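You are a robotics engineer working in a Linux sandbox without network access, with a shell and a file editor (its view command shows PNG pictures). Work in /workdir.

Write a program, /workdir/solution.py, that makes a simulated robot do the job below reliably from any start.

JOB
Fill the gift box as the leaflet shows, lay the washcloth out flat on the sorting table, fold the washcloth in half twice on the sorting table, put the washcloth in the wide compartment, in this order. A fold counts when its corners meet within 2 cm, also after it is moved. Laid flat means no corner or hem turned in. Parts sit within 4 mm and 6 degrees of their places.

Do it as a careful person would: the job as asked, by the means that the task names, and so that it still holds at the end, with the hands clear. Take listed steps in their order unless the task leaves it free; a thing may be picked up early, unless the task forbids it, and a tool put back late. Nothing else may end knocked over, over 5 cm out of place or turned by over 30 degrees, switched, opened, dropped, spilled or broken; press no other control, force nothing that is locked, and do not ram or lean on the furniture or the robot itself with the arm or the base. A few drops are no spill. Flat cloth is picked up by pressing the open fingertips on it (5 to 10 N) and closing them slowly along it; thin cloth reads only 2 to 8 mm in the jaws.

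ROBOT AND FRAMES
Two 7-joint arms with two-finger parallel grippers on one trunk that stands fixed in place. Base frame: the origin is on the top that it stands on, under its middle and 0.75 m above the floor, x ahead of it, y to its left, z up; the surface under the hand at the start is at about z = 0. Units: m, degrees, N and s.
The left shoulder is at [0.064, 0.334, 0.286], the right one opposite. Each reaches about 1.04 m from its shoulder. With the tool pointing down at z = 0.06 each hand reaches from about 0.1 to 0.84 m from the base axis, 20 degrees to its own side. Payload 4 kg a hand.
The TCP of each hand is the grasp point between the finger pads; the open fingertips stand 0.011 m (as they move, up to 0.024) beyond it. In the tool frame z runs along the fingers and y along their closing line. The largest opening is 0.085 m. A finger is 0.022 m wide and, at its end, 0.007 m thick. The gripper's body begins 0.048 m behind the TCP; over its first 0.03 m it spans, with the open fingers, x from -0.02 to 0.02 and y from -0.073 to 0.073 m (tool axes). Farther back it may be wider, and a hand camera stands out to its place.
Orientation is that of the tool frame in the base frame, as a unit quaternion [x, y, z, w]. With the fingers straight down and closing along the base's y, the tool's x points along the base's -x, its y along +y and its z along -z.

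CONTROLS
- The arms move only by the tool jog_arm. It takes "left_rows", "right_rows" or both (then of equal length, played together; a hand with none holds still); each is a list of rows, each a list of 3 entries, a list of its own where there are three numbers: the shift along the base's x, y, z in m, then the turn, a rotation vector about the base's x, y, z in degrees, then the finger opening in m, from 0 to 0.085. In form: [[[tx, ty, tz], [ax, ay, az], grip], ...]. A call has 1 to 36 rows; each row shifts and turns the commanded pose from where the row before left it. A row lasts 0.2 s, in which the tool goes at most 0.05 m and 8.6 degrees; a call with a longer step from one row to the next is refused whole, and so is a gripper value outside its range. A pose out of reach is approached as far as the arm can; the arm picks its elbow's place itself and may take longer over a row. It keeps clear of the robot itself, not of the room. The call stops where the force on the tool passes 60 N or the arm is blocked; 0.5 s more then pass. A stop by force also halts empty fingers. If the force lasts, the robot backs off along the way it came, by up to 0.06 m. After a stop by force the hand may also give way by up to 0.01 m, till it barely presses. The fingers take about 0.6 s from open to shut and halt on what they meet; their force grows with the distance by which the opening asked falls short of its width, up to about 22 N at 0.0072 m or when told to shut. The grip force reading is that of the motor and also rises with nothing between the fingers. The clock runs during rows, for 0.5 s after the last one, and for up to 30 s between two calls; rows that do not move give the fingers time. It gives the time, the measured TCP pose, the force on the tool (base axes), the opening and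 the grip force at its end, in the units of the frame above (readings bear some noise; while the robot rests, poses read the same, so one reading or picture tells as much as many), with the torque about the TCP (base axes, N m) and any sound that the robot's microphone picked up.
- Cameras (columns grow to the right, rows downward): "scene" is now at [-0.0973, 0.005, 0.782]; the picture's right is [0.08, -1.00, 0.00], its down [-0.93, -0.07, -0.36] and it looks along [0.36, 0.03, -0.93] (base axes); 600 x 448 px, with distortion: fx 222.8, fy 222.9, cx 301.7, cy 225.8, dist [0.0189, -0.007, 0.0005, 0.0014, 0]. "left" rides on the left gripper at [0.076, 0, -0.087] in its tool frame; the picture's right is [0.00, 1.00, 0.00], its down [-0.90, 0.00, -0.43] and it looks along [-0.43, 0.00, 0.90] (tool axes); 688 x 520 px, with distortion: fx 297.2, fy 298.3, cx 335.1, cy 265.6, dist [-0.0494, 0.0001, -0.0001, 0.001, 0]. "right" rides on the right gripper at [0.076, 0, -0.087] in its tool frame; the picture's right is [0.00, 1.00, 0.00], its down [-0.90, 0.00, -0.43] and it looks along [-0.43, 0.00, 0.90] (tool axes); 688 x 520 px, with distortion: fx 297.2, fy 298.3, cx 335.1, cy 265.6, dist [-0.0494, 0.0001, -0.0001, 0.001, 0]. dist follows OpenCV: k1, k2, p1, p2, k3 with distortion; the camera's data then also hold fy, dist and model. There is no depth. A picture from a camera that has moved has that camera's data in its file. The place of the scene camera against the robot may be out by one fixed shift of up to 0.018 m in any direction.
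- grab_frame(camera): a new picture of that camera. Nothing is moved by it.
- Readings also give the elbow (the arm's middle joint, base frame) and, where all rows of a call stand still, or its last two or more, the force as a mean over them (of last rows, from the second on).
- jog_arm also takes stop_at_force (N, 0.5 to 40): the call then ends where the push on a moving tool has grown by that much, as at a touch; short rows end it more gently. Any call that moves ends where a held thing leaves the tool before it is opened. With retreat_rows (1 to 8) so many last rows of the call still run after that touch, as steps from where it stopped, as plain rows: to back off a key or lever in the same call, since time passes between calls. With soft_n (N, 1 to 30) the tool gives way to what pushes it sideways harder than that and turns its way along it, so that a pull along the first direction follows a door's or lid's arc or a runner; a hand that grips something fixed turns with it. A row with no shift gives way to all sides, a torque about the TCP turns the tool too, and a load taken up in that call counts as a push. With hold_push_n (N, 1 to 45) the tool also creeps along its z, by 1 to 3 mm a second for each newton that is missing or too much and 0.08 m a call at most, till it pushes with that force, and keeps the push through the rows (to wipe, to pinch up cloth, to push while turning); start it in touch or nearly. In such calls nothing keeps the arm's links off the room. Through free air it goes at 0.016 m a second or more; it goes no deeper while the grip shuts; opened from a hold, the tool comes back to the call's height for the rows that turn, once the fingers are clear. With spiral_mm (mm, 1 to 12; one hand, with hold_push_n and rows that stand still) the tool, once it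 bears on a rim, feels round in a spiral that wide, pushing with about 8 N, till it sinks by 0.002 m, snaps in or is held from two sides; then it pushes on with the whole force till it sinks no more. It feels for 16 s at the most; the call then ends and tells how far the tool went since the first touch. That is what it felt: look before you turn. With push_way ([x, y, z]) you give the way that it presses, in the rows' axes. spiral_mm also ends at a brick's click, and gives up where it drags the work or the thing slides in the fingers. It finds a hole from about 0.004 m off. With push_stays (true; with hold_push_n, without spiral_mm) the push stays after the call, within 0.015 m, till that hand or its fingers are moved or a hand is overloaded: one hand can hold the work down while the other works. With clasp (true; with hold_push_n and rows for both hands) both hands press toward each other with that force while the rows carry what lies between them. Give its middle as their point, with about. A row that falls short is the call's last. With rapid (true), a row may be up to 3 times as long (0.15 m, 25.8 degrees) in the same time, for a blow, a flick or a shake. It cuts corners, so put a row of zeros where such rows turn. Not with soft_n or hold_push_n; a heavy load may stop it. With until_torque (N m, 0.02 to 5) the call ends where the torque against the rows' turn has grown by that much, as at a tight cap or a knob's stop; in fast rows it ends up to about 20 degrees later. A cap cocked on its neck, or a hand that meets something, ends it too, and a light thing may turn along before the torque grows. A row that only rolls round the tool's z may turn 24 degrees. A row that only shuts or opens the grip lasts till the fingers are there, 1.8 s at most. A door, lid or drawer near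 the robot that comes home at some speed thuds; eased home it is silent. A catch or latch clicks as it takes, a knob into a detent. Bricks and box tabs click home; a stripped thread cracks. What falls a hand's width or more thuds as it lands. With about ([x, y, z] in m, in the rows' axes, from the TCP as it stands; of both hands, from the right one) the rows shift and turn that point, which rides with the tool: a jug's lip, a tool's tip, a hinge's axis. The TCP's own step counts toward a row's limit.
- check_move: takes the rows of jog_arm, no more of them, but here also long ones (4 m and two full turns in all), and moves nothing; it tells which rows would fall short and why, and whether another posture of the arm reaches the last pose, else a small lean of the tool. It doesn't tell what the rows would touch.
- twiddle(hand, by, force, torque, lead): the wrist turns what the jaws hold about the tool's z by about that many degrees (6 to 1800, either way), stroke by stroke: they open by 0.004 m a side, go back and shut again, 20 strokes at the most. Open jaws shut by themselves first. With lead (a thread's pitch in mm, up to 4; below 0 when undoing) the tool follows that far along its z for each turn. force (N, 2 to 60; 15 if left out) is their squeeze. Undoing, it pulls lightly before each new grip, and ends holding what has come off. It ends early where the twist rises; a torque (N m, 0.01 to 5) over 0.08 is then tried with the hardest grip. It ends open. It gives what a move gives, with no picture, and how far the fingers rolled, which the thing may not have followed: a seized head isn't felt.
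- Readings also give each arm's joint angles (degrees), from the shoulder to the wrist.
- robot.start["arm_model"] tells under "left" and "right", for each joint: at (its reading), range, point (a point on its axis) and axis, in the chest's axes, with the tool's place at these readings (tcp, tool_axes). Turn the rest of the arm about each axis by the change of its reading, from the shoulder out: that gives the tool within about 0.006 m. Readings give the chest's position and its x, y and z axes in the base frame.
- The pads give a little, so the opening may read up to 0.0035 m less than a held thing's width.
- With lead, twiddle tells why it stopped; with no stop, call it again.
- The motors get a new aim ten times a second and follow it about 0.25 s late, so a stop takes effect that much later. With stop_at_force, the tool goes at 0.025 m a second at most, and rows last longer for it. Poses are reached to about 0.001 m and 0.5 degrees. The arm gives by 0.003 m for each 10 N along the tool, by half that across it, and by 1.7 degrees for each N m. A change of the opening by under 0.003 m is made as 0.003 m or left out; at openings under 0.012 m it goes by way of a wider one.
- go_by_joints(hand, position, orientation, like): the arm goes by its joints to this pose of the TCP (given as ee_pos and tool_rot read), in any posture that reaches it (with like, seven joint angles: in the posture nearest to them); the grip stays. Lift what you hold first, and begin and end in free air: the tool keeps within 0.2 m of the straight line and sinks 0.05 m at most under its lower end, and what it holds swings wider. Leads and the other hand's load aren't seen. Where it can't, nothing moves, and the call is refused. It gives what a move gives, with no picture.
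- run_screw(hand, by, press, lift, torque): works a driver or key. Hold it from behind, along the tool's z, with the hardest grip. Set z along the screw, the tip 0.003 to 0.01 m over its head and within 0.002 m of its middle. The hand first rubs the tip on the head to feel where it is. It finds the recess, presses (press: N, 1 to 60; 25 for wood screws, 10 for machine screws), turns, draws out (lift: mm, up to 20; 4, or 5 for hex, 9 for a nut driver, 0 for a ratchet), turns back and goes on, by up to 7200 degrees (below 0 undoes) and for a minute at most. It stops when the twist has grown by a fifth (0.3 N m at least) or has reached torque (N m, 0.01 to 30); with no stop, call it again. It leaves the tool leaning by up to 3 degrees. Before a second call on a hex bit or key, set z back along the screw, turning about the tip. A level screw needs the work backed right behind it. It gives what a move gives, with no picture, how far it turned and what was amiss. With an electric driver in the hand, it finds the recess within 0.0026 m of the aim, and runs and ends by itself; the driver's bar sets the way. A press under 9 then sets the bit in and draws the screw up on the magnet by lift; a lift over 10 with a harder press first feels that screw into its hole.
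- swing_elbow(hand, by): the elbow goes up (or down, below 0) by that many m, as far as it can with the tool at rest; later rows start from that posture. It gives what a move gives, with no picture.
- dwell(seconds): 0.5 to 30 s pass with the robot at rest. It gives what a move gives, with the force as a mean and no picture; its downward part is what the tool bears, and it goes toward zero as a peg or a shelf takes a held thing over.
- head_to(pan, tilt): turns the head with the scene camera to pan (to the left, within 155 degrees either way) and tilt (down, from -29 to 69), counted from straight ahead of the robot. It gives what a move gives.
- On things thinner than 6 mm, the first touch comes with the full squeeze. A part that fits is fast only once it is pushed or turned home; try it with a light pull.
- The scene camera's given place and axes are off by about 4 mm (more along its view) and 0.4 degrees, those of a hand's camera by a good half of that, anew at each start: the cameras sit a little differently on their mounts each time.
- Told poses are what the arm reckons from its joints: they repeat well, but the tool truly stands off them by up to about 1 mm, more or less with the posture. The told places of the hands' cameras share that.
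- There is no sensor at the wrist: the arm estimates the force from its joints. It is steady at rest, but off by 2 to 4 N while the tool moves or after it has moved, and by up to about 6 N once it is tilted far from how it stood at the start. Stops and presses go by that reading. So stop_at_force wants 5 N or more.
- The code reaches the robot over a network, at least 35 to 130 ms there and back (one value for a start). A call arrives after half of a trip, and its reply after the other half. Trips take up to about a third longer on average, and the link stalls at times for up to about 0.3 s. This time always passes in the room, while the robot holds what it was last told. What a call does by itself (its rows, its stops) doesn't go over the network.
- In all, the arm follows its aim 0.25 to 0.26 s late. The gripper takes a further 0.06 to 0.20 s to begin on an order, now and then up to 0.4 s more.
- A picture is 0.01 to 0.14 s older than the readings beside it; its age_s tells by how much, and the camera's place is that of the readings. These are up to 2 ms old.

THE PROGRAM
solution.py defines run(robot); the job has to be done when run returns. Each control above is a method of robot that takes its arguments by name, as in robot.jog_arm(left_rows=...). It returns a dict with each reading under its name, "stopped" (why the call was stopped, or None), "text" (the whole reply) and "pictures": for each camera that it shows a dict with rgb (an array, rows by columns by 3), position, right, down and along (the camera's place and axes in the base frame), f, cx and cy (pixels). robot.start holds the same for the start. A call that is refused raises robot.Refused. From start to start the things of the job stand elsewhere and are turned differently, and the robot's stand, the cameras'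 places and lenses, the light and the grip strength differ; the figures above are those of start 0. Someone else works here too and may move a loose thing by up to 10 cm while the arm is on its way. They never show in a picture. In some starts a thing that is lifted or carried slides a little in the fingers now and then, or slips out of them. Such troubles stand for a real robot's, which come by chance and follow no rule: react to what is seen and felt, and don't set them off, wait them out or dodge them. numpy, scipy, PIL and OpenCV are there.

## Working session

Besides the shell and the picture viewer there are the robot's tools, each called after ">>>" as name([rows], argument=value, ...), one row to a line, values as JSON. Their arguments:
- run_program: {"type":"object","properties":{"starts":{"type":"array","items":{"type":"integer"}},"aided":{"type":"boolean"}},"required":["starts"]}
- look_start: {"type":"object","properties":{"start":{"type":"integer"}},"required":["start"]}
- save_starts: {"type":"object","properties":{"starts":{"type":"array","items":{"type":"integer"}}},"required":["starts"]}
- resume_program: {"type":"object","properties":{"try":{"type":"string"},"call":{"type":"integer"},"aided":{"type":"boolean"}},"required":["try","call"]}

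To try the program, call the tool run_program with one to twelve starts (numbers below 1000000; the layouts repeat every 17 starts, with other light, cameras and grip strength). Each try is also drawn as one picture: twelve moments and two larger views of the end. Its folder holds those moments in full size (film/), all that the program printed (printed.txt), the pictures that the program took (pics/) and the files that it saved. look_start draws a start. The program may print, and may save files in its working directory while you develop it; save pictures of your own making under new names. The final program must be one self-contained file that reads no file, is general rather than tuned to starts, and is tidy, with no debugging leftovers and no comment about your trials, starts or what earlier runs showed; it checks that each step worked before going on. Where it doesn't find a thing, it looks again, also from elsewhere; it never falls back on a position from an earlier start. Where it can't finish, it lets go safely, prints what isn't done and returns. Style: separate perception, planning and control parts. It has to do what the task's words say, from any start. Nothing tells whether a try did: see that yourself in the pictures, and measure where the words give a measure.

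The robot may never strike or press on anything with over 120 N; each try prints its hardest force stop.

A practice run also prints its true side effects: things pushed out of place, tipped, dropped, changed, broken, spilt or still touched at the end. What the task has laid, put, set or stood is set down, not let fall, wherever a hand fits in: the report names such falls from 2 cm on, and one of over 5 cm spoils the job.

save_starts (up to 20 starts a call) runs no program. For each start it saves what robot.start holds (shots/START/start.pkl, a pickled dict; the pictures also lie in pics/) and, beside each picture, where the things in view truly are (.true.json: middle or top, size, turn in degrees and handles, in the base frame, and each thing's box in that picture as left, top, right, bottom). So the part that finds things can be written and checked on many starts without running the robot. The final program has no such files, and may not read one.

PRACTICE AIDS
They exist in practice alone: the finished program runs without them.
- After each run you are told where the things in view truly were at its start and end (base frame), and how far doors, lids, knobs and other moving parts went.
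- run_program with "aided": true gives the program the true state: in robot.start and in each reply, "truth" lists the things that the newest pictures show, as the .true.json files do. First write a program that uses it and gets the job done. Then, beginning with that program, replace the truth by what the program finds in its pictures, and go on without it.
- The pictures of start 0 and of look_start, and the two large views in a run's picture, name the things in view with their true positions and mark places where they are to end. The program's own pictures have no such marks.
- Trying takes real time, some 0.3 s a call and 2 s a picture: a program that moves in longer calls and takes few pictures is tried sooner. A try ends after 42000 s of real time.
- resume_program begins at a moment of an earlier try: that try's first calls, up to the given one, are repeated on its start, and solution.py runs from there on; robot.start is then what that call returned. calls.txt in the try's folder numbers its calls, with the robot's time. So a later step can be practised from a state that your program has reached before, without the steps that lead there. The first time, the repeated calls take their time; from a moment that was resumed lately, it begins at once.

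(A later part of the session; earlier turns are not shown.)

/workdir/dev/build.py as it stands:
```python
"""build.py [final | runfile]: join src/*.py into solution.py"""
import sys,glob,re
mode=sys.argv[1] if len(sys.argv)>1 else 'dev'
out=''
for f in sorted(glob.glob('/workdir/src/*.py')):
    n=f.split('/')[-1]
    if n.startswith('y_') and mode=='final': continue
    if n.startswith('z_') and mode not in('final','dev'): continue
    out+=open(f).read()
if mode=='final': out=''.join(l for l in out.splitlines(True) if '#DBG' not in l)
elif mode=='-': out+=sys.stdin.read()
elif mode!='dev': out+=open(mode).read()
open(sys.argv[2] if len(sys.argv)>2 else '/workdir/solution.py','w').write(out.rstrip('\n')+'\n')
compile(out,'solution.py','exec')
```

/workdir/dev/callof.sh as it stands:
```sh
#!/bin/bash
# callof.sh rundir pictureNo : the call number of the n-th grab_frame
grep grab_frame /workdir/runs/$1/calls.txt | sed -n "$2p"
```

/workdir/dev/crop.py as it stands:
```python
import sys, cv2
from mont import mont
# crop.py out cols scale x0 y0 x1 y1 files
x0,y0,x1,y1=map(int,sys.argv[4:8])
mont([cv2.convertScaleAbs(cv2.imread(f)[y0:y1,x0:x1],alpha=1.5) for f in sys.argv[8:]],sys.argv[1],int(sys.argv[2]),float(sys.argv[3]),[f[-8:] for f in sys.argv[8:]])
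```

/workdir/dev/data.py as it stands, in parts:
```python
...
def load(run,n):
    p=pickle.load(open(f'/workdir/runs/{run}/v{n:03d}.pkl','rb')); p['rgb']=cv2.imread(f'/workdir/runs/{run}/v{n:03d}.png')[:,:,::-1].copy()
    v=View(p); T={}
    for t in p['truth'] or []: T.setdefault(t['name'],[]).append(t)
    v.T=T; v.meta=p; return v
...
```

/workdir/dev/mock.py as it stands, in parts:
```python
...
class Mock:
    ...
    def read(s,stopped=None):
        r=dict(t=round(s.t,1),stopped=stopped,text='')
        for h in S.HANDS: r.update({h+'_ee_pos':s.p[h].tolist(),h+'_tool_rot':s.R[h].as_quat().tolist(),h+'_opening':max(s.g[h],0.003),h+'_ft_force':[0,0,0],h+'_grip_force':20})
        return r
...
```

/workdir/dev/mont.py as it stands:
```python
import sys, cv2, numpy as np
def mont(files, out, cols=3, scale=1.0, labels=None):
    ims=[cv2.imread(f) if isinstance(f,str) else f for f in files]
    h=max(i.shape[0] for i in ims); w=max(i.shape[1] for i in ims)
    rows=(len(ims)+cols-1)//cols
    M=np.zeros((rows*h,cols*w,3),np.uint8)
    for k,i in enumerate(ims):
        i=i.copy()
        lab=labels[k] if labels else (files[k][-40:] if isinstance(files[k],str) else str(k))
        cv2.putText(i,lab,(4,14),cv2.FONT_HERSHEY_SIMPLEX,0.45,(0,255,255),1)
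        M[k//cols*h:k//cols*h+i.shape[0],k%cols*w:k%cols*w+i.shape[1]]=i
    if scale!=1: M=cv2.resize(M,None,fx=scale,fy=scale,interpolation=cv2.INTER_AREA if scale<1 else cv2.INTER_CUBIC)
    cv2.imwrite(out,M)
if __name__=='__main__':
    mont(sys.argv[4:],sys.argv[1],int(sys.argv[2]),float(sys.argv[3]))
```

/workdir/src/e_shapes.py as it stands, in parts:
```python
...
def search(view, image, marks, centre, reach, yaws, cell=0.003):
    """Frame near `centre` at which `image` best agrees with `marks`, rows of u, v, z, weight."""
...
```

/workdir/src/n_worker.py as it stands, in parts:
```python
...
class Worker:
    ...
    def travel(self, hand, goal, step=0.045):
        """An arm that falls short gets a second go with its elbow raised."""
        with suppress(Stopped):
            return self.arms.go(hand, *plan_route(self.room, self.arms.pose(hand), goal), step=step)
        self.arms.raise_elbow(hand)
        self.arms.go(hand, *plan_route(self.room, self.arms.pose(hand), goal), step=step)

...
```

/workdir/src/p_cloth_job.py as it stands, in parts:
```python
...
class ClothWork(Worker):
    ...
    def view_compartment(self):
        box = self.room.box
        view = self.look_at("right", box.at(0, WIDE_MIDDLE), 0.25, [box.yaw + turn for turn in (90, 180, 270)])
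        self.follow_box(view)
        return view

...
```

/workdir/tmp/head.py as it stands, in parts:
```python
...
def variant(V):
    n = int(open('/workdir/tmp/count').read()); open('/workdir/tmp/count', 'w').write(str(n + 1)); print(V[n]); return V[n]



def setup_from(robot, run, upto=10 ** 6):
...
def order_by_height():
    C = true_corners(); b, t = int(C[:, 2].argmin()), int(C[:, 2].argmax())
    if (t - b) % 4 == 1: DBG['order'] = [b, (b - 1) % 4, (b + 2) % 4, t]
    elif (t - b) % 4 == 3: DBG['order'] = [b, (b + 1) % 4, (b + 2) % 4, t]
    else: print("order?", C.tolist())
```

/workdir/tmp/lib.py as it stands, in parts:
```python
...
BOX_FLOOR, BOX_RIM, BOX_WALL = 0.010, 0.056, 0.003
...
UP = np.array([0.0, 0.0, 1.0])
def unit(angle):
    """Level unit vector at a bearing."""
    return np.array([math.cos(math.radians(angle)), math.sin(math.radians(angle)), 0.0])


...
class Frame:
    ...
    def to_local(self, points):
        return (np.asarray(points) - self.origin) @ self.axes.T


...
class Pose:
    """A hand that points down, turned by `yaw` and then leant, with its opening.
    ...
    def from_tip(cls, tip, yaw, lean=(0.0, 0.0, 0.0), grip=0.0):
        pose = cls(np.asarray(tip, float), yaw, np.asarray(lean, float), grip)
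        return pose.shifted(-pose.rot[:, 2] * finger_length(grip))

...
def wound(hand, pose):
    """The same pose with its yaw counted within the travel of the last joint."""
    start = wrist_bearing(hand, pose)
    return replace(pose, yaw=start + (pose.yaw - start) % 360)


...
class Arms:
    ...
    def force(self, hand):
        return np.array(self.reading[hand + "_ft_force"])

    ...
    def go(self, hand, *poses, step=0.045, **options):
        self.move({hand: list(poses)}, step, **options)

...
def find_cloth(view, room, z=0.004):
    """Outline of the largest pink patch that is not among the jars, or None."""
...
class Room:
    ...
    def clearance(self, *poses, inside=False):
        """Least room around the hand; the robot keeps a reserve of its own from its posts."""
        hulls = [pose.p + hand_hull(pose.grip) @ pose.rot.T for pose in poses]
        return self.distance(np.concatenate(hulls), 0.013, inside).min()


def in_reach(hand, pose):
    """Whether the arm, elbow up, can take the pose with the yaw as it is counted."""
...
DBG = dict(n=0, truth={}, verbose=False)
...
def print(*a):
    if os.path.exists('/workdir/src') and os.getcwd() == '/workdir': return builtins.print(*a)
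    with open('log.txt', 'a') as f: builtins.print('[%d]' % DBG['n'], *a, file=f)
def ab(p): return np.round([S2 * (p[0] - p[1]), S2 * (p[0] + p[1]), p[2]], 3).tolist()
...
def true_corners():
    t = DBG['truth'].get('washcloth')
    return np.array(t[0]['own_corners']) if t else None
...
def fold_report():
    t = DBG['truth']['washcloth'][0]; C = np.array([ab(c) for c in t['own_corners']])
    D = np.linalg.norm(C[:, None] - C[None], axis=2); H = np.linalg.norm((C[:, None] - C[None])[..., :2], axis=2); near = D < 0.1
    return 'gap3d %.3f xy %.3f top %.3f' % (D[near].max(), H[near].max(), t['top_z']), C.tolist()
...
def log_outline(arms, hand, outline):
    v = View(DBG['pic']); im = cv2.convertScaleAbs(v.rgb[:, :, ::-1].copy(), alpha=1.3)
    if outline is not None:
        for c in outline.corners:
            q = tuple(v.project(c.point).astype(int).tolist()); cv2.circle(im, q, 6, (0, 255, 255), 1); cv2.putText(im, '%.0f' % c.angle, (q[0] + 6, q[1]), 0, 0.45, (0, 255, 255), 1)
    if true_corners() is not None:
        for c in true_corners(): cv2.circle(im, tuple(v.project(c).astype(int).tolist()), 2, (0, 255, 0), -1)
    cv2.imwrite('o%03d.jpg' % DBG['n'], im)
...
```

```bash
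cd /workdir; cat tmp/crop.py; cat tmp/r14.py; python3 tmp/crop.py 4 118_start174:69 118_start174:72 118_start174:75 118_start174:76 118_start175:100 118_start175:103 118_start175:106 118_start175:107 118_start167:91 118_start167:94 118_start167:97 118_start167:98
```

```text
import sys,cv2,numpy as np,pickle
exec(open('/workdir/dev/data.py').read())
def crop(run,n,half=130,scale=1.9):
    v=seen(run,n); C=np.array(v.T['washcloth'][0]['own_corners']); c=v.project(np.array(v.T['washcloth'][0]['centre'])).astype(int)
    im=cv2.copyMakeBorder(v.rgb[:,:,::-1],half,half,half,half,0)[c[1]:c[1]+2*half,c[0]:c[0]+2*half]
    g=cv2.createCLAHE(3.0,(3,3)).apply(np.ascontiguousarray(im[...,2]))
    im=cv2.resize(cv2.cvtColor(g,cv2.COLOR_GRAY2BGR),None,fx=scale,fy=scale,interpolation=cv2.INTER_CUBIC)
    for k,col in zip(np.argsort(C[:,2]),((255,0,0),(0,255,0),(0,255,255),(0,0,255))):
        cv2.circle(im,tuple(((v.project(C[k])-c+half)*scale).astype(int).tolist()),3,col,-1)
    cv2.putText(im,'%s %d'%(run[-3:],n),(5,15),0,0.5,(0,255,255),1); return im
if __name__=='__main__':
    ims=[crop(a.split(':')[0],int(a.split(':')[1])) for a in sys.argv[2:]]; k=int(sys.argv[1])
    ims+=[ims[0]*0]*(-len(ims)%k)
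    cv2.imwrite('/workdir/tmp/m.jpg',np.vstack([np.hstack(ims[i:i+k]) for i in range(0,len(ims),k)]))

def rel(turn=0):
    C = np.array([ab(c) for c in true_corners()])[DBG['order']]; C[:, :2] -= C[0, :2]
    return fold_report()[0] + ' ' + str((C * 1000).round().astype(int).tolist()).replace(' ', '')

def run(robot):
    run, Vs = variant(eval(open('/workdir/tmp/jobs').read()))
    arms, room, w = setup_from(robot, run)
    def look():
        outline = find_cloth(w.view_compartment(), room, 0.024); log_outline(arms, "right", outline)
        if 'order' not in DBG: order_by_height()
        print('  =', rel(), np.round(room.box.to_local(true_corners())[DBG['order'][0]], 3).tolist()[:2], np.round(corner_stack(outline, room.box), 3), np.round(cloth_frame(outline, room.box.yaw)[1], 3))
        return outline
    try:
        stack = corner_stack(look(), room.box)
        for V in Vs:
            print(V); box = room.box
            def at(p, z): return wound("right", Pose.from_tip(box.at(p[0] + V.get('iu', 0.055), p[1] - V.get('iv', 0.05), BOX_FLOOR + z), box.yaw + V.get('yaw', 180), grip=V.get('grip', 0.03)))
            home = np.array([-0.086 - V['u'], 0.1395 + V['v']]) if 'u' in V else stack + V.get('by', 0)
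            z = V.get('z', 0.013)
            print('  room %.3f' % room.clearance(at(home, z), inside=True))
            w.travel("right", at(stack, 0.06))
            arms.go("right", at(stack, z), step=0.012)
            arms.go("right", at(home, z), at(home, z), step=0.006)
            arms.go("right", at(home, 0.03), at(home, 0.09), step=0.012)
            stack = home
            look()
        for h, t in ((0.16, 180), (0.16, 90), (0.13, 270)):
            try: w.look_at("right", box.at(-0.075, 0.13, 0.03), h, [box.yaw + t])
            except Failed as e: print(e)
    except Exception:
        import traceback; print('CRASH', traceback.format_exc()[-400:])
```

View /workdir/tmp/m.jpg

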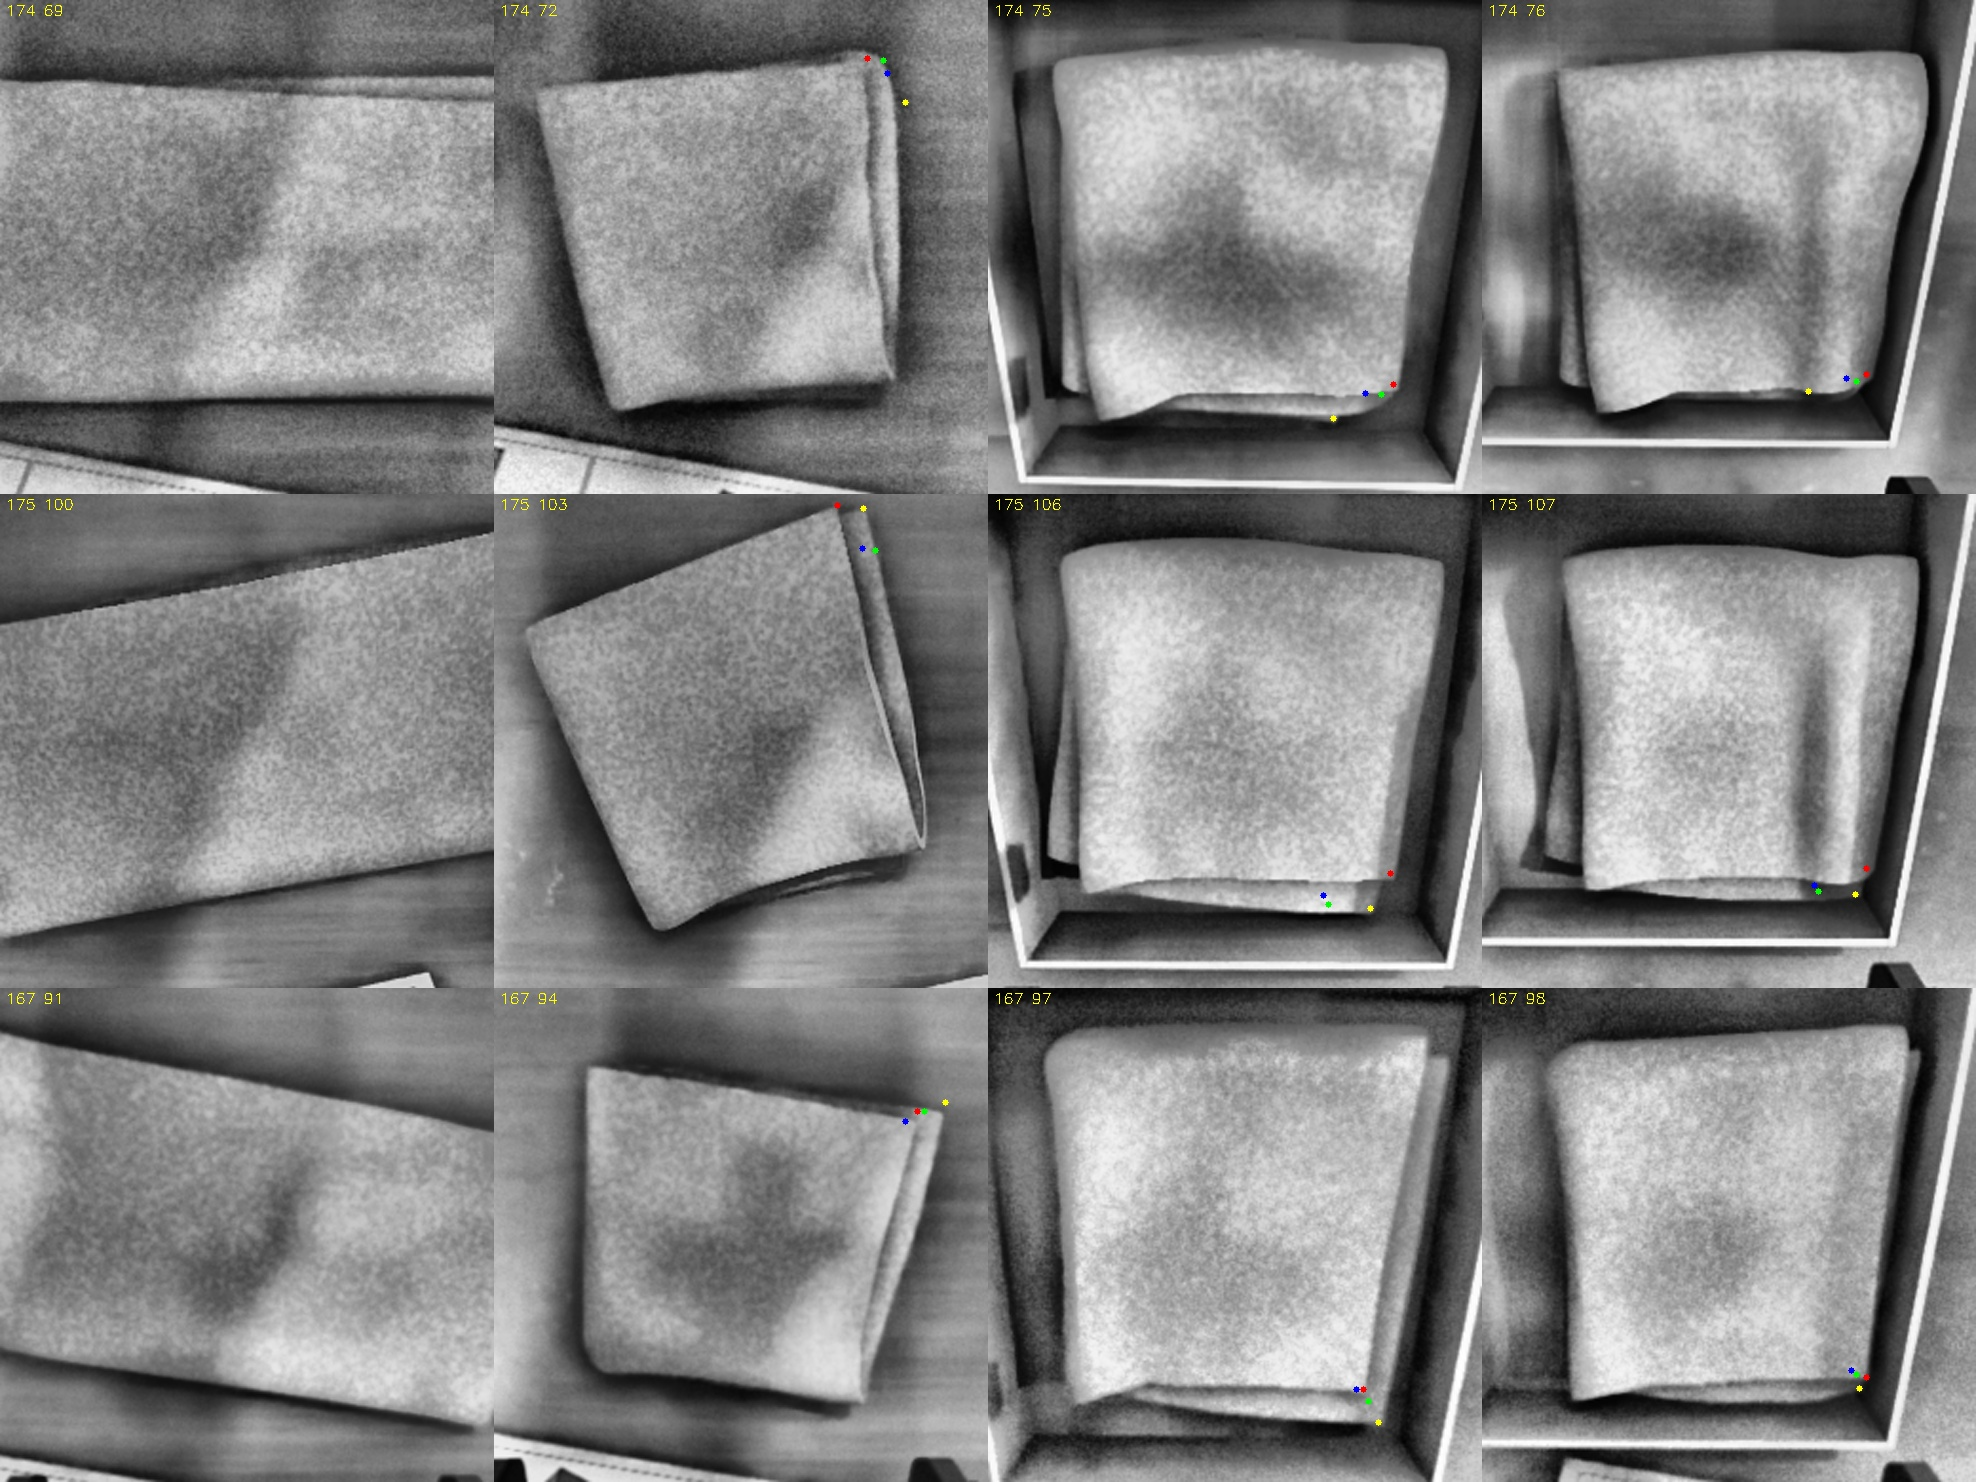

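```bash
cd /workdir; for f in $(grep -l "  = gap3d" runs/*/log.txt); do echo "== $f"; grep -v "box \|room\|elbow" $f | sed 's/gap3d [0-9.]* //; s/  */ /g' | cut -c1-170; done | head -150
```

```text
== runs/101_start151/log.txt
[0] ('096_start151', [{'u': 0.0, 'v': 0.001, 'iu': 0.045, 'iv': 0.05}, {'u': 0.003, 'v': 0.006, 'iu': 0.045, 'iv': 0.05}, {'by': 0, 'iu': 0.022, 'iv': 0.02, 'grip': 0.0, 
[0] strip [0.246, -0.033, 0.0] [0.046 0.025 0.024]
[1] = xy 0.026 top 0.049 [[0,0,14],[1,1,19],[-14,-4,15],[-16,-19,36]] [-0.048, 0.132] [-0.062 0.13 ] [0.145 0.142]
[1] {'u': 0.0, 'v': 0.001, 'iu': 0.045, 'iv': 0.05}
[2] = xy 0.022 top 0.046 [[0,0,16],[1,0,21],[-9,-3,15],[-14,-16,44]] [-0.069, 0.136] [-0.084 0.137] [0.147 0.141]
[2] {'u': 0.003, 'v': 0.006, 'iu': 0.045, 'iv': 0.05}
[3] = xy 0.021 top 0.046 [[0,0,15],[1,0,20],[-9,-3,15],[-13,-16,43]] [-0.07, 0.137] [-0.084 0.136] [0.146 0.14 ]
[3] {'by': 0, 'iu': 0.022, 'iv': 0.02, 'grip': 0.0, 'z': 0.01}
[4] = xy 0.023 top 0.046 [[0,0,12],[1,1,17],[-11,-2,13],[-14,-16,23]] [-0.07, 0.136] [-0.08 0.134] [0.144 0.14 ]
== runs/102_start141/log.txt
[0] ('096_start141', [{'u': 0.0, 'v': 0.001, 'iu': 0.045, 'iv': 0.05}, {'u': 0.003, 'v': 0.006, 'iu': 0.045, 'iv': 0.05}, {'by': 0, 'iu': 0.022, 'iv': 0.02, 'grip': 0.0, 
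[0] strip [0.239, -0.031, 0.0] [0.044 0.039 0.028]
[1] = xy 0.022 top 0.055 [[0,0,13],[2,-13,23],[-1,-6,31],[-2,-22,33]] [-0.053, 0.126] [-0.048 0.119] [0.141 0.139]
[1] {'u': 0.0, 'v': 0.001, 'iu': 0.045, 'iv': 0.05}
[2] = xy 0.016 top 0.051 [[0,0,13],[1,-11,26],[1,-4,34],[1,-16,36]] [-0.084, 0.137] [-0.082 0.136] [0.138 0.141]
[2] {'u': 0.003, 'v': 0.006, 'iu': 0.045, 'iv': 0.05}
[3] = xy 0.016 top 0.051 [[0,0,13],[0,-10,25],[0,-3,33],[0,-16,36]] [-0.084, 0.137] [-0.081 0.134] [0.138 0.14 ]
[3] {'by': 0, 'iu': 0.022, 'iv': 0.02, 'grip': 0.0, 'z': 0.01}
[4] = xy 0.016 top 0.050 [[0,0,13],[-1,-11,18],[-2,-3,23],[-3,-16,27]] [-0.083, 0.136] [-0.08 0.134] [0.141 0.136]
== runs/103_start151/log.txt
[0] ('096_start151', [{'u': 0.0, 'v': 0.001, 'iu': 0.03, 'iv': 0.038, 'grip': 0.0, 'z': 0.012}, {'u': 0.002, 'v': 0.007, 'iu': 0.03, 'iv': 0.038, 'grip': 0.0, 'z': 0.012}
[0] strip [0.246, -0.033, 0.0] [0.046 0.025 0.024]
[1] = xy 0.026 top 0.049 [[0,0,14],[1,1,19],[-14,-4,15],[-16,-19,36]] [-0.048, 0.132] [-0.062 0.13 ] [0.145 0.142]
[1] {'u': 0.0, 'v': 0.001, 'iu': 0.03, 'iv': 0.038, 'grip': 0.0, 'z': 0.012}
[2] = xy 0.023 top 0.046 [[0,0,16],[0,0,23],[-14,-2,15],[-18,-15,42]] [-0.065, 0.136] [-0.082 0.137] [0.145 0.143]
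[2] {'u': 0.002, 'v': 0.007, 'iu': 0.03, 'iv': 0.038, 'grip': 0.0, 'z': 0.012}
[3] = xy 0.023 top 0.046 [[0,0,15],[0,0,23],[-11,-4,14],[-17,-16,44]] [-0.066, 0.137] [-0.082 0.137] [0.145 0.142]
[3] {'u': 0.004, 'v': 0.013, 'iu': 0.03, 'iv': 0.038, 'grip': 0.0, 'z': 0.012}
[4] = xy 0.023 top 0.046 [[0,0,14],[2,0,25],[-10,-4,14],[-17,-13,45]] [-0.066, 0.136] [-0.083 0.138] [0.146 0.141]
== runs/104_start141/log.txt
[0] ('096_start141', [{'u': 0.0, 'v': 0.001, 'iu': 0.03, 'iv': 0.038, 'grip': 0.0, 'z': 0.012}, {'u': 0.002, 'v': 0.007, 'iu': 0.03, 'iv': 0.038, 'grip': 0.0, 'z': 0.012}
[0] strip [0.239, -0.031, 0.0] [0.044 0.039 0.028]
[1] = xy 0.022 top 0.055 [[0,0,13],[2,-13,23],[-1,-6,31],[-2,-22,33]] [-0.053, 0.126] [-0.049 0.118] [0.141 0.138]
[1] {'u': 0.0, 'v': 0.001, 'iu': 0.03, 'iv': 0.038, 'grip': 0.0, 'z': 0.012}
[2] = xy 0.018 top 0.049 [[0,0,13],[-5,-8,28],[-4,-3,38],[-6,-17,38]] [-0.079, 0.137] [-0.083 0.137] [0.138 0.138]
[2] {'u': 0.002, 'v': 0.007, 'iu': 0.03, 'iv': 0.038, 'grip': 0.0, 'z': 0.012}
[3] = xy 0.019 top 0.049 [[0,0,13],[-5,-8,28],[-3,-5,40],[-5,-18,44]] [-0.079, 0.138] [-0.084 0.137] [0.138 0.136]
[3] {'u': 0.004, 'v': 0.013, 'iu': 0.03, 'iv': 0.038, 'grip': 0.0, 'z': 0.012}
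[4] = xy 0.019 top 0.049 [[0,0,13],[-7,-6,24],[-7,-6,38],[-8,-17,46]] [-0.076, 0.137] [-0.084 0.14 ] [0.137 0.135]
```

```bash
cd /workdir; cat > tmp/stats.py <<'EOF'
import glob,re,sys,numpy as np
np.set_printoptions(linewidth=200,precision=1,suppress=True)
rows=[]
for d in sorted(sum((glob.glob('runs/%s_*'%r) for r in sys.argv[1:]),[])):
    try: L=[l for l in open(d+'/log.txt') if 'FOLD rect' in l or 'INBOX' in l]
    except: continue
    if len(L)<4 or 'INBOX' not in L[-2]: continue
    g=lambda l: np.array(eval(re.search(r'\[\[.*?\]\]',l).group(0)))[:,:2]
    W,E=[np.array(eval(x))[:2] for x in re.search(r'W (\[.*?\]) E (\[.*?\])',L[-4]).groups()]
    rows.append((d[-3:],W,E,g(L[-3]),g(L[-2]),g(L[-1])))
W=np.array([r[1] for r in rows]);E=np.array([r[2] for r in rows]);T,B,F=[np.array([r[k] for r in rows]).astype(float) for k in (3,4,5)]
R=np.stack([T[...,1],-T[...,0]],-1)
gap=lambda X: np.linalg.norm(X[:,:,None]-X[:,None],axis=3).max((1,2))
def ms(n,X): print(n,'mean',X.mean(0).round(1).tolist(),'sd',X.std(0).round(1).tolist())
ms('W',W);ms('E',E);ms('table(rot)',R[:,1:]);ms('stow drift',(B-R)[:,1:]);ms('box',B[:,1:]);ms('tuck',(F-B)[:,1:]);ms('final',F[:,1:])
for n,(i,j) in dict(l10=(1,0),l21=(2,1),l23=(2,3),l30=(3,0),l13=(1,3),l20=(2,0)).items():
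    print(n,*['%s %s+-%s'%(m,(X[:,i]-X[:,j]).mean(0),(X[:,i]-X[:,j]).std(0)) for m,X in (('tab',R),('drift',B-R),('box',B),('fin',F))])
print([r[0] for r in rows]);print(gap(T).round());print(gap(B).round());print(gap(F).round())
for r,a,b in zip(rows,R,B): print(r[0],a[1:].astype(int).tolist(),(b-a)[1:].astype(int).tolist())
EOF
python3 tmp/stats.py 113 118
```

```text
W mean [-5.0, 0.6] sd [3.2, 6.6]
E mean [-13.2, -4.0] sd [6.1, 7.4]
table(rot) mean [[-0.2, 5.4], [-8.2, 7.0], [-2.4, -2.2]] sd [[6.7, 2.6], [5.3, 5.5], [4.9, 6.1]]
stow drift mean [[5.7, 0.5], [3.6, 0.1], [2.0, -1.4]] sd [[6.5, 5.4], [7.0, 5.4], [6.7, 3.7]]
box mean [[5.4, 6.0], [-4.6, 7.0], [-0.4, -3.6]] sd [[8.8, 5.9], [8.2, 4.7], [9.5, 7.5]]
tuck mean [[-1.6, -0.2], [1.5, -1.2], [-1.5, 1.8]] sd [[3.6, 2.5], [4.1, 2.5], [5.0, 2.0]]
final mean [[3.8, 5.7], [-3.2, 5.8], [-1.8, -1.8]] sd [[6.8, 5.8], [5.1, 4.6], [5.0, 8.0]]
l10 tab [-0.2  5.5]+-[6.7 2.6] drift [5.7 0.5]+-[6.5 5.4] box [5.5 6. ]+-[8.8 5.9] fin [3.9 5.7]+-[6.8 5.8]
l21 tab [-8.   1.5]+-[3.7 5.2] drift [-2.1 -0.4]+-[3.4 4.3] box [-10.1   1.1]+-[6.1 4.3] fin [-7.   0.1]+-[6.  3.1]
l23 tab [-5.8  9.2]+-[4.7 2.3] drift [1.6 1.4]+-[3.8 5.4] box [-4.3 10.6]+-[6.5 6. ] fin [-1.3  7.6]+-[2.8 5.9]
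l30 tab [-2.4 -2.2]+-[4.9 6.1] drift [ 2.  -1.4]+-[6.7 3.7] box [-0.3 -3.5]+-[9.5 7.5] fin [-1.9 -1.8]+-[5. 8.]
l13 tab [2.1 7.7]+-[6.9 5. ] drift [3.6 1.9]+-[4.8 4.9] box [5.8 9.5]+-[10.   7.2] fin [5.7 7.5]+-[7.2 7. ]
l20 tab [-8.2  7. ]+-[5.3 5.5] drift [3.6 0.1]+-[7.  5.4] box [-4.7  7. ]+-[8.2 4.7] fin [-3.1  5.8]+-[5.1 4.6]
['152', '153', '154', '157', '158', '159', '160', '161', '162', '163', '165', '166', '167', '168', '169', '171', '172', '173', '174', '175']
[14. 14. 12. 13. 13. 22. 12. 14. 15. 15. 15. 21. 12. 13. 16. 12. 17. 13. 23. 22.]
[17. 15. 16. 17. 15. 26. 18. 20. 22. 13. 13. 22. 20. 16. 17. 17. 17. 21. 30. 32.]
[14. 14. 18. 15. 13. 13. 17. 17. 13.  7. 13. 15. 11. 15. 15. 12. 16. 15. 26. 25.]
152 [[10, 7], [-3, 7], [0, -3]] [[2, 1], [-1, -1], [0, -1]]
153 [[0, 6], [-7, 1], [-4, -7]] [[-1, -4], [2, -1], [-3, -5]]
154 [[-1, 5], [-3, 12], [1, 2]] [[4, -14], [3, -14], [9, 3]]
157 [[-5, 5], [-10, 3], [-6, -8]] [[7, -6], [9, -1], [3, -7]]
158 [[-4, 1], [-11, 4], [-7, -8]] [[14, -5], [16, 0], [9, -3]]
159 [[-11, -1], [-18, 3], [0, -10]] [[1, 7], [4, 5], [4, -1]]
160 [[-3, 4], [-10, 6], [-5, -4]] [[12, 12], [13, 11], [8, 9]]
161 [[2, 9], [-10, 10], [-6, 2]] [[16, 0], [14, -5], [11, -4]]
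162 [[2, 4], [-10, 11], [-12, 1]] [[-2, -2], [-8, 0], [-9, -5]]
163 [[1, 6], [-6, 14], [4, 5]] [[2, 1], [-2, -5], [-1, -2]]
165 [[-1, 9], [-4, 14], [1, 7]] [[12, -2], [10, -3], [4, -3]]
166 [[-15, 4], [-21, 0], [-8, -6]] [[1, 5], [1, 9], [0, 3]]
167 [[-4, 4], [-7, 9], [-4, -3]] [[0, -1], [0, 0], [7, -5]]
168 [[-1, 10], [-10, 9], [3, 6]] [[10, 3], [3, 2], [2, 1]]
169 [[3, 5], [-8, 14], [0, 4]] [[12, 3], [6, -6], [6, -5]]
171 [[-3, 6], [-10, 3], [0, -4]] [[6, 3], [6, 5], [7, -1]]
172 [[15, 8], [4, 13], [7, 4]] [[-1, 2], [-4, 0], [-4, 2]]
173 [[-2, 6], [-5, 12], [2, 3]] [[19, 7], [12, -2], [9, 1]]
174 [[11, 7], [-4, -3], [-3, -11]] [[4, 2], [-3, 3], [-5, 0]]
175 [[1, 4], [-12, -3], [-11, -14]] [[-4, -2], [-9, 5], [-16, -4]]
```

```bash
cd /workdir; cat dev/data.py; sed -n '/survey t/,$p' runs/118_start175/log.txt | tail -32 | cut -c1-220
```

```text
import sys,subprocess,pickle,glob,os
sys.path.insert(0,'/workdir/dev'); os.chdir('/workdir')
subprocess.run('echo "" | python3 dev/build.py - tmp/lib.py',shell=True)
exec(open('/workdir/tmp/lib.py').read())
def load(run,n):
    p=pickle.load(open(f'/workdir/runs/{run}/v{n:03d}.pkl','rb')); p['rgb']=cv2.imread(f'/workdir/runs/{run}/v{n:03d}.png')[:,:,::-1].copy()
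    v=View(p); T={}
    for t in p['truth'] or []: T.setdefault(t['name'],[]).append(t)
    v.T=T; v.meta=p; return v
RUNS=['039_start%d'%s for s in (0,3,27,48,67,77)]
def show(v,pts=(),gain=1.6,col=(0,255,0)):
    im=cv2.convertScaleAbs(v.rgb[:,:,::-1].copy(),alpha=gain)
    for q in v.project(np.reshape(pts,(-1,3))): cv2.circle(im,tuple((q*16).astype(int).tolist()),12,col,-1,cv2.LINE_AA,4)
    return im
from mont import mont
def calibrated(r):
    V={n:load(r,n) for n in range(1,12)}
    g=fit_box([V[n] for n in (1,2,3,4)],spot_box(V[1],(0.38,-0.5)).frame,mount_free=True)
    l=fit_box([V[11]],g.frame,NO_PLAY,True)
    V={n:load(r,n) for n in range(1,12)}
    V={n:v.remounted(g.mount if n<9 else l.mount) for n,v in V.items()}
    cr,cl=white_of(V[2],g.frame),white_of(V[11],g.frame)
    for n,v in V.items(): v.cast=cr if n<9 else cl
    return V,g.frame
np.set_printoptions(precision=1,suppress=True,linewidth=200)
def seen(run,n):
    v=load(run,n); v.cast=v.meta['cast']; w=v.remounted(v.meta['mount']); return w
def gray(a,lo,hi): return cv2.cvtColor((np.clip((a-lo)/(hi-lo),0,1)*255).astype(np.uint8),cv2.COLOR_GRAY2BGR)
[89]    jog right t 752.2 [0.228, 0.099, 0.07] goal [0.228, 0.099, 0.043] yaw 148/148 F [0.1 0.9 1. ] op 0.0376 the right arm fell short
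[89]      ['right hand out of reach, approached as far as the arm can: row 2 (row 2: the arm would meet the other arm; short by 0.027 m and 0.0 degrees)']
[89] Flattening starts over: the right arm fell short
[89]    jog left t 753.4 [0.143, -0.113, 0.064] goal [0.142, -0.114, 0.1] yaw 56/56 F [-0.9 -2.7  0.1] op 0.0248 the left arm fell short
[89]      ['left hand out of reach, approached as far as the arm can: row 3 (row 3: the arm would meet the other arm; short by 0.036 m and 0.0 degrees)']
[89]    elbow right 0.195 -> 0.051 [-108.3, 36.1, -76.9, 90.6, 35.3, 82.1, -16.1] [-82.9, 18.5, -27.2, 91.8, 8.9, 71.8, 9.4] [0.672, -0.318, 0.28]
[90] survey t 763.7 area 0.65 flat False ('open 0.65 top 0.041', [[0.228, 0.107, 0.004], [0.094, -0.124, 0.007], [0.282, -0.032, 0.003], [0.412, 0.034, 0.003]])
[91]   pinched left z 0.0048 op 0.0036 gf 5.2 lean [0. 0. 0.] c1:27mm
[92]   pinched right z 0.0049 op 0.002 gf 44.9 lean [ 0. -0.  0.] c0:25mm
[92]    elbow right 0.092 -> 0.068 [-107.8, -34.0, -149.0, 137.7, -55.7, 20.7, -23.7] [-113.4, -32.5, -156.6, 138.2, -49.1, 16.7, -30.5] [0.232, 0.082, 0.028]
[92]    elbow right 0.125 -> 0.080 [-101.6, 26.4, -58.1, 90.7, 23.1, 75.9, -4.8] [-92.0, 21.2, -41.2, 91.0, 14.7, 73.3, 3.2] [0.672, -0.318, 0.281]
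[93] survey t 804.5 area 1.03 flat True ('open 1.00 top 0.013', [[0.337, 0.153, 0.013], [0.082, 0.105, 0.013], [0.127, -0.157, 0.003], [0.392, -0.105, 0.004]])
[94]   pinched left z 0.0047 op 0.0032 gf 6.4 lean [0. 0. 0.] c1:26mm
[95]   pinched right z 0.0047 op 0.0036 gf 5.1 lean [ 0. -0.  0.] c0:25mm
[96]    lower left [-0.013, -0.002, 0.004] c2:1mm
[97]    lower right [-0.006, -0.009, 0.004] c3:0mm
[98]    lower left [0.0, 0.001, -0.0] c2:1mm
[99]    lower right [-0.0, -0.001, 0.0] c3:2mm
[99]    land {'left': ([0.098, -0.043, 0.02], [0.0, 0.0]), 'right': ([0.326, 0.0, 0.02], [-7.0, -7.0])}
[100]   FOLD rect [0.2748 0.1341] area 0.0353 gap3d 0.012 xy 0.010 top 0.015 W [-5, 2, 12] E [-10, -1, 11]
[101]   pinched left z 0.0063 op 0.008 gf 32.8 lean [-8.  6.  0.] c0:72mm
[102]    lower left [0.005, -0.006, 0.011] c1:129mm
[102]    land {'left': ([0.221, 0.017, 0.026], [0.0, 0.0])}
[103]   FOLD rect [0.1368 0.1408] area 0.0182 gap3d 0.024 xy 0.022 top 0.035 [[0, 0, 3], [-4, 1, 8], [3, -12, 13], [14, -11, 19]]
[104]   box (array([ 0.7, -0.5,  0. ]), '0.02', 77)
[105]   pinched right z 0.0084 op 0.0108 gf 44.4 lean [ -5. -11.   0.] c1:98mm
[106]   box (array([ 1.8, -0.5,  0. ]), '-0.31', 78)
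[106]   INBOX gap3d 0.036 xy 0.032 top 0.044 [[0, 0, 13], [-3, 2, 18], [-21, 2, 22], [-27, -18, 28]] [-0.053, 0.127, 0.02] [-0.061  0.13 ] [0.153 0.145] area 0.0197
[107]   box (array([-0.5,  0.4,  0. ]), '0.06', 80)
[107]   INBOX gap3d 0.029 xy 0.025 top 0.041 [[0, 0, 13], [-1, 0, 18], [-17, 0, 22], [-18, -17, 29]] [-0.073, 0.133, 0.02] [-0.082  0.135] [0.15  0.142] area 0.0191
[107] Done: the box is filled and the folded washcloth lies in its wide compartment.
[107] end 916.2
```

```bash
cd /workdir; cat > tmp/dec2.py <<'EOF'
import glob,re,sys,pickle,numpy as np
np.set_printoptions(linewidth=220,precision=0,suppress=True)
S=.5**.5
def AB(p): p=np.array(p); return np.stack([S*(p[...,0]-p[...,1]),S*(p[...,0]+p[...,1]),p[...,2]],-1)*1e3
def corners(d,n):
    p=pickle.load(open('%s/v%03d.pkl'%(d,n),'rb')); t=[t for t in p['truth'] if t['name']=='washcloth'][0]; return AB(t['own_corners'])
out=[]
for d in sorted(sum((glob.glob('runs/%s_*'%r) for r in sys.argv[1:]),[])):
    try: L=open(d+'/log.txt').read().split('\n')
    except: continue
    idx=[i for i,l in enumerate(L) if "land {'left'" in l and 'right' not in l]
    if not idx: continue
    i=idx[-1]; n=int(re.match(r'\[(\d+)',L[i]).group(1)); tip=np.array(eval(L[i].split('land ')[1])['left'][0])*1e3
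    op=[l for l in L[:i] if 'pinched' in l][-1]; 
    C0,C1,C2=corners(d,n-1),corners(d,n),corners(d,n+1)
    o=np.argsort(C0[:,0]); W=o[:2][np.argsort(C0[o[:2],2])]; E=o[2:][np.argsort(C0[o[2:],2])]
    if (W[0]-E[0])%2==0: E=E[::-1]
    k=[W[0],W[1],E[1],E[0]]; C0,C1,C2=C0[k],C1[k],C2[k]
    u=C0[3,:2]-C0[0,:2]; yaw=np.degrees(np.arctan2(u[1],u[0])); u/=np.linalg.norm(u); R=np.array([u,[-u[1],u[0]]])
    f=lambda x: R@x[:2]
    row=np.r_[yaw,f(C1[0]-C0[0]),f(C2[0]-C1[0]),f(tip-C1[0]),f(C2[3]-tip),f(C2[2]-tip),f(C2[3]-C2[0]),f(C0[2]-C0[3]),f(C0[1]-C0[0]),float(re.search(r'op ([\d.]+)',op).group(1))*1e3]
    out.append(row); print(d[-3:],'yaw %3.0f'%row[0],'drawn',row[1:3],'c0 moved',row[3:5],'tip-c0',row[5:7],'c3-tip',row[7:9],'c2-tip',row[9:11],'c3-c0',row[11:13],'E',row[13:15],'W',row[15:17],'op %.1f'%row[17],re.search(r'lean.*\]',op).group(0))
out=np.array(out); np.set_printoptions(precision=1); print(out.mean(0)); print(out.std(0)); np.save('tmp/dec2.npy',out)
EOF
python3 tmp/dec2.py 113 118
```

```text
152 yaw  -5 drawn [106.  -7.] c0 moved [0. 0.] tip-c0 [32. 63.] c3-tip [-28. -62.] c2-tip [-39. -67.] c3-c0 [3. 1.] E [-16.  -5.] W [-7. 10.] op 6.7 lean [-6.  8.  0.]
153 yaw   2 drawn [107.  -9.] c0 moved [0. 0.] tip-c0 [30. 60.] c3-tip [-23. -64.] c2-tip [-31. -67.] c3-c0 [ 7. -4.] E [-13.  -2.] W [-4.  0.] op 7.9 lean [-7.  7.  0.]
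154 yaw  -3 drawn [101.  -2.] c0 moved [0. 0.] tip-c0 [31. 59.] c3-tip [-33. -58.] c2-tip [-43. -63.] c3-c0 [-2.  1.] E [-16.  -6.] W [-6. -2.] op 7.5 lean [-5.  5.  0.]
157 yaw  -4 drawn [103.  -0.] c0 moved [0. 0.] tip-c0 [36. 59.] c3-tip [-28. -64.] c2-tip [-38. -69.] c3-c0 [ 8. -6.] E [-10.  -8.] W [-1. -2.] op 7.6 lean [-5.  5.  0.]
158 yaw  10 drawn [107.  -2.] c0 moved [0. 0.] tip-c0 [31. 57.] c3-tip [-24. -66.] c2-tip [-37. -68.] c3-c0 [ 6. -9.] E [-9. -1.] W [4. 0.] op 7.6 lean [-8.  6.  0.]
159 yaw  -1 drawn [105.   2.] c0 moved [0. 0.] tip-c0 [36. 54.] c3-tip [-26. -54.] c2-tip [-39. -72.] c3-c0 [10.  0.] E [ -9. -23.] W [ -0. -11.] op 8.1 lean [-5.  5.  0.]
160 yaw   8 drawn [109.  -3.] c0 moved [0. 0.] tip-c0 [33. 60.] c3-tip [-30. -65.] c2-tip [-40. -69.] c3-c0 [ 3. -5.] E [-14.  -5.] W [-4. -1.] op 7.3 lean [-8.  6.  0.]
161 yaw   4 drawn [101.  -9.] c0 moved [0. 0.] tip-c0 [27. 56.] c3-tip [-30. -62.] c2-tip [-38. -65.] c3-c0 [-3. -6.] E [-15.  -5.] W [-10.   4.] op 6.7 lean [-7.  7.  0.]
162 yaw  -7 drawn [105.  -7.] c0 moved [0. 0.] tip-c0 [30. 59.] c3-tip [-30. -71.] c2-tip [-40. -70.] c3-c0 [ -0. -11.] E [-10.   0.] W [-4.  2.] op 9.9 lean [-6.  8.  0.]
163 yaw  -4 drawn [106.  -7.] c0 moved [0. 0.] tip-c0 [28. 60.] c3-tip [-34. -57.] c2-tip [-42. -67.] c3-c0 [-6.  4.] E [-17.  -9.] W [-6.  0.] op 6.4 lean [-6.  8.  0.]
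165 yaw  -7 drawn [107.  -1.] c0 moved [0. 0.] tip-c0 [27. 60.] c3-tip [-33. -60.] c2-tip [-40. -65.] c3-c0 [-6. -0.] E [-14.  -7.] W [-8. -1.] op 6.4 lean [-6.  8.  0.]
166 yaw   3 drawn [108.  -2.] c0 moved [-1.  1.] tip-c0 [31. 49.] c3-tip [-26. -57.] c2-tip [-33. -70.] c3-c0 [ 6. -8.] E [-15. -13.] W [ -6. -15.] op 7.6 lean [-7.  7.  0.]
167 yaw -10 drawn [101.   9.] c0 moved [0. 0.] tip-c0 [33. 61.] c3-tip [-29. -65.] c2-tip [-41. -71.] c3-c0 [ 4. -4.] E [-12.  -6.] W [-2. -5.] op 7.1 lean [-4.  6.  0.]
168 yaw   0 drawn [103.  -9.] c0 moved [0. 0.] tip-c0 [27. 58.] c3-tip [-33. -55.] c2-tip [-36. -68.] c3-c0 [-6.  3.] E [-18. -13.] W [-9. -1.] op 8.4 lean [-5.  5.  0.]
169 yaw  -4 drawn [102.  -3.] c0 moved [-1.  1.] tip-c0 [30. 60.] c3-tip [-35. -60.] c2-tip [-45. -69.] c3-c0 [-4. -0.] E [-16. -10.] W [-6.  2.] op 6.9 lean [-6.  8.  0.]
171 yaw  -4 drawn [104.  -2.] c0 moved [0. 0.] tip-c0 [31. 57.] c3-tip [-28. -56.] c2-tip [-34. -67.] c3-c0 [3. 1.] E [-13. -12.] W [-4. -0.] op 8.2 lean [-6.  8.  0.]
172 yaw  -6 drawn [108.   1.] c0 moved [1. 0.] tip-c0 [33. 64.] c3-tip [-36. -57.] c2-tip [-45. -61.] c3-c0 [-4.  7.] E [-20.  -4.] W [-9. 14.] op 7.2 lean [-4.  6.  0.]
173 yaw   4 drawn [107.   1.] c0 moved [0. 0.] tip-c0 [35. 59.] c3-tip [-38. -57.] c2-tip [-47. -63.] c3-c0 [-3.  2.] E [-17.  -4.] W [-6. -2.] op 6.9 lean [-5.  5.  0.]
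174 yaw   2 drawn [107.  -1.] c0 moved [-1.  1.] tip-c0 [33. 62.] c3-tip [-23. -64.] c2-tip [-31. -65.] c3-c0 [11. -3.] E [-17.   0.] W [-6. 12.] op 5.9 lean [-7.  7.  0.]
175 yaw  10 drawn [109.  -5.] c0 moved [-1.  1.] tip-c0 [31. 61.] c3-tip [-20. -73.] c2-tip [-30. -72.] c3-c0 [ 11. -13.] E [-10.   0.] W [-4.  2.] op 8.0 lean [-8.  6.  0.]
[ -0.7 105.4  -2.9  -0.1   0.2  31.3  58.9 -29.4 -61.3 -38.4 -67.3   1.9  -2.6 -14.   -6.7  -5.    0.4   7.4]
[5.6 2.5 4.3 0.4 0.3 2.6 3.2 4.8 5.2 4.7 2.8 5.9 5.2 3.  5.5 3.2 6.4 0.9]
```

```bash
cd /workdir; cat > tmp/r22.py <<'EOF'

def rel(turn=0):
    C = np.array([ab(c) for c in true_corners()])[DBG['order']]; C[:, :2] -= C[0, :2]
    return fold_report()[0][12:] + ' ' + str((C * 1000).round().astype(int).tolist()).replace(' ', '')

def run(robot):
    run, Vs = variant(eval(open('/workdir/tmp/jobs').read()))
    arms, room, w = setup_from(robot, run)
    def look():
        outline = find_cloth(w.view_compartment(), room, 0.024); log_outline(arms, "right", outline)
        if 'order' not in DBG: order_by_height()
        L = room.box.to_local(outline.points)
        print('  =', rel(), np.round(room.box.to_local(true_corners())[DBG['order'][0]], 3).tolist()[:2], 'u %.3f %.3f v %.3f %.3f' % (L[:, 0].min(), L[:, 0].max(), L[:, 1].min(), L[:, 1].max()))
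        return outline
    try:
        look()
        for V in Vs:
            print(V); box = room.box
            way = box.yaw + (180 if V['side'] == 'E' else 90)
            corner = box.at(-0.086, 0.1395, BOX_FLOOR)
            back = -unit(way); aside = unit(box.yaw + (-90 if V['side'] == 'E' else 0))
            def at(d, z): return wound("right", Pose.from_tip(corner + back * (d + 0.011) + aside * V.get('along', 0.06) + UP * z, way, back * V.get('lean', 12), V.get('grip', 0.05)))
            z = V.get('z', 0.005); d0 = 0.148
            print('  room %.4f' % room.clearance(at(d0, z), at(d0, 0.03), inside=True), in_reach("right", at(V['d'], z)))
            w.travel("right", at(d0, 0.08))
            arms.go("right", at(d0, 0.04), at(d0, z), step=0.015)
            arms.go("right", at(V['d'], z), at(V['d'], z), step=0.005)
            print('  F', arms.force("right")); arms.look("right")
            arms.go("right", at(d0 - 0.002, z), at(d0 - 0.002, 0.04), at(d0, 0.09), step=0.012)
            look()
    except Exception:
        import traceback; print('CRASH', traceback.format_exc()[-400:])
EOF
echo 0 > tmp/count; echo "[(r,[dict(side='E',d=0.128),dict(side='S',d=0.128),dict(side='E',d=0.118),dict(side='S',d=0.118)]) for r in ('118_start175','118_start174')]" > tmp/jobs; cat tmp/head.py tmp/r22.py | python3 dev/build.py -; dev/callof.sh 118_start175 107; dev/callof.sh 118_start174 76; dev/callof.sh 118_start175 106; dev/callof.sh 118_start174 75
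```

```text
468 914.2 s grab_frame
305 552.1 s grab_frame
461 899.5 s grab_frame
298 537.7 s grab_frame
```

>>> resume_program(try="118_start175", call=468, aided=true)

```text
start 175: the program ran to its end; ended at 964 s after 30 calls; force stops 0; side effects: none; picture: runs/120_start175/film.png
truly, at the start (base frame, m): long strip middle [0.566, -0.481, 0.028], turned -45.0 degrees; short strip middle [0.495, -0.551, 0.028], turned -45.0 degrees; short strip middle [0.531, -0.516, 0.028], turned -45.0 degrees; pink jar middle [0.453, -0.597, 0.04], turned -7.0 degrees; yellow jar middle [0.438, -0.725, 0.04], turned 116.0 degrees; green jar middle [0.4, -0.544, 0.04], turned -32.0 degrees; purple jar middle [0.347, -0.598, 0.04], turned -107.0 degrees; orange jar middle [0.507, -0.65, 0.04], turned 18.0 degrees; blue jar middle [0.4, -0.651, 0.04], turned -82.0 degrees; washcloth middle [0.15, -0.116, 0.02], its own corners [[0.182, -0.159, 0.003], [0.171, -0.043, 0.003], [0.082, -0.111, 0.027], [0.125, -0.224, 0.003]], 32% lying open; sorting table top [0.362, -0.189, 0.0], turned -45.0 degrees; wide compartment top [0.365, -0.381, 0.01], turned -45.0 degrees; gift leaflet middle [0.398, -0.02, 0.133], turned -28.0 degrees; gift board middle [0.407, -0.498, 0.01], turned -45.0 degrees; gift box middle [0.328, -0.419, 0.031], turned -45.0 degrees; teal t-shirt middle [0.607, -0.788, 0.037], its own corners (two of the hem, then the upper outer ends) [[0.662, -0.845, 0.002], [0.603, -0.801, 0.001], [0.638, -0.688, 0.001], [0.586, -0.885, 0.001]], the middle of its top edge [0.557, -0.72, 0.005], 19% lying open
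truly, at the end (base frame, m): long strip middle [0.267, -0.48, 0.03], turned -45.0 degrees; short strip middle [0.246, -0.46, 0.03], turned -135.0 degrees; short strip middle [0.287, -0.501, 0.03], turned -135.0 degrees; pink jar middle [0.247, -0.421, 0.043], turned -8.0 degrees; yellow jar middle [0.287, -0.463, 0.043], turned 115.0 degrees; green jar middle [0.326, -0.502, 0.043], turned -28.0 degrees; purple jar middle [0.208, -0.458, 0.043], turned -108.0 degrees; orange jar middle [0.249, -0.499, 0.043], turned 15.0 degrees; blue jar middle [0.289, -0.54, 0.043], turned -82.0 degrees; washcloth middle [0.367, -0.353, 0.023], its own corners [[0.368, -0.263, 0.022], [0.379, -0.275, 0.018], [0.38, -0.276, 0.013], [0.358, -0.273, 0.025]], 25% lying open; sorting table top [0.362, -0.189, 0.0], turned -45.0 degrees; wide compartment top [0.367, -0.381, 0.01], turned -45.0 degrees; gift box middle [0.329, -0.419, 0.031], turned -45.0 degrees; gift board middle [0.407, -0.498, 0.01], turned -45.0 degrees; gift leaflet middle [0.41, -0.007, 0.133], turned -31.0 degrees
```

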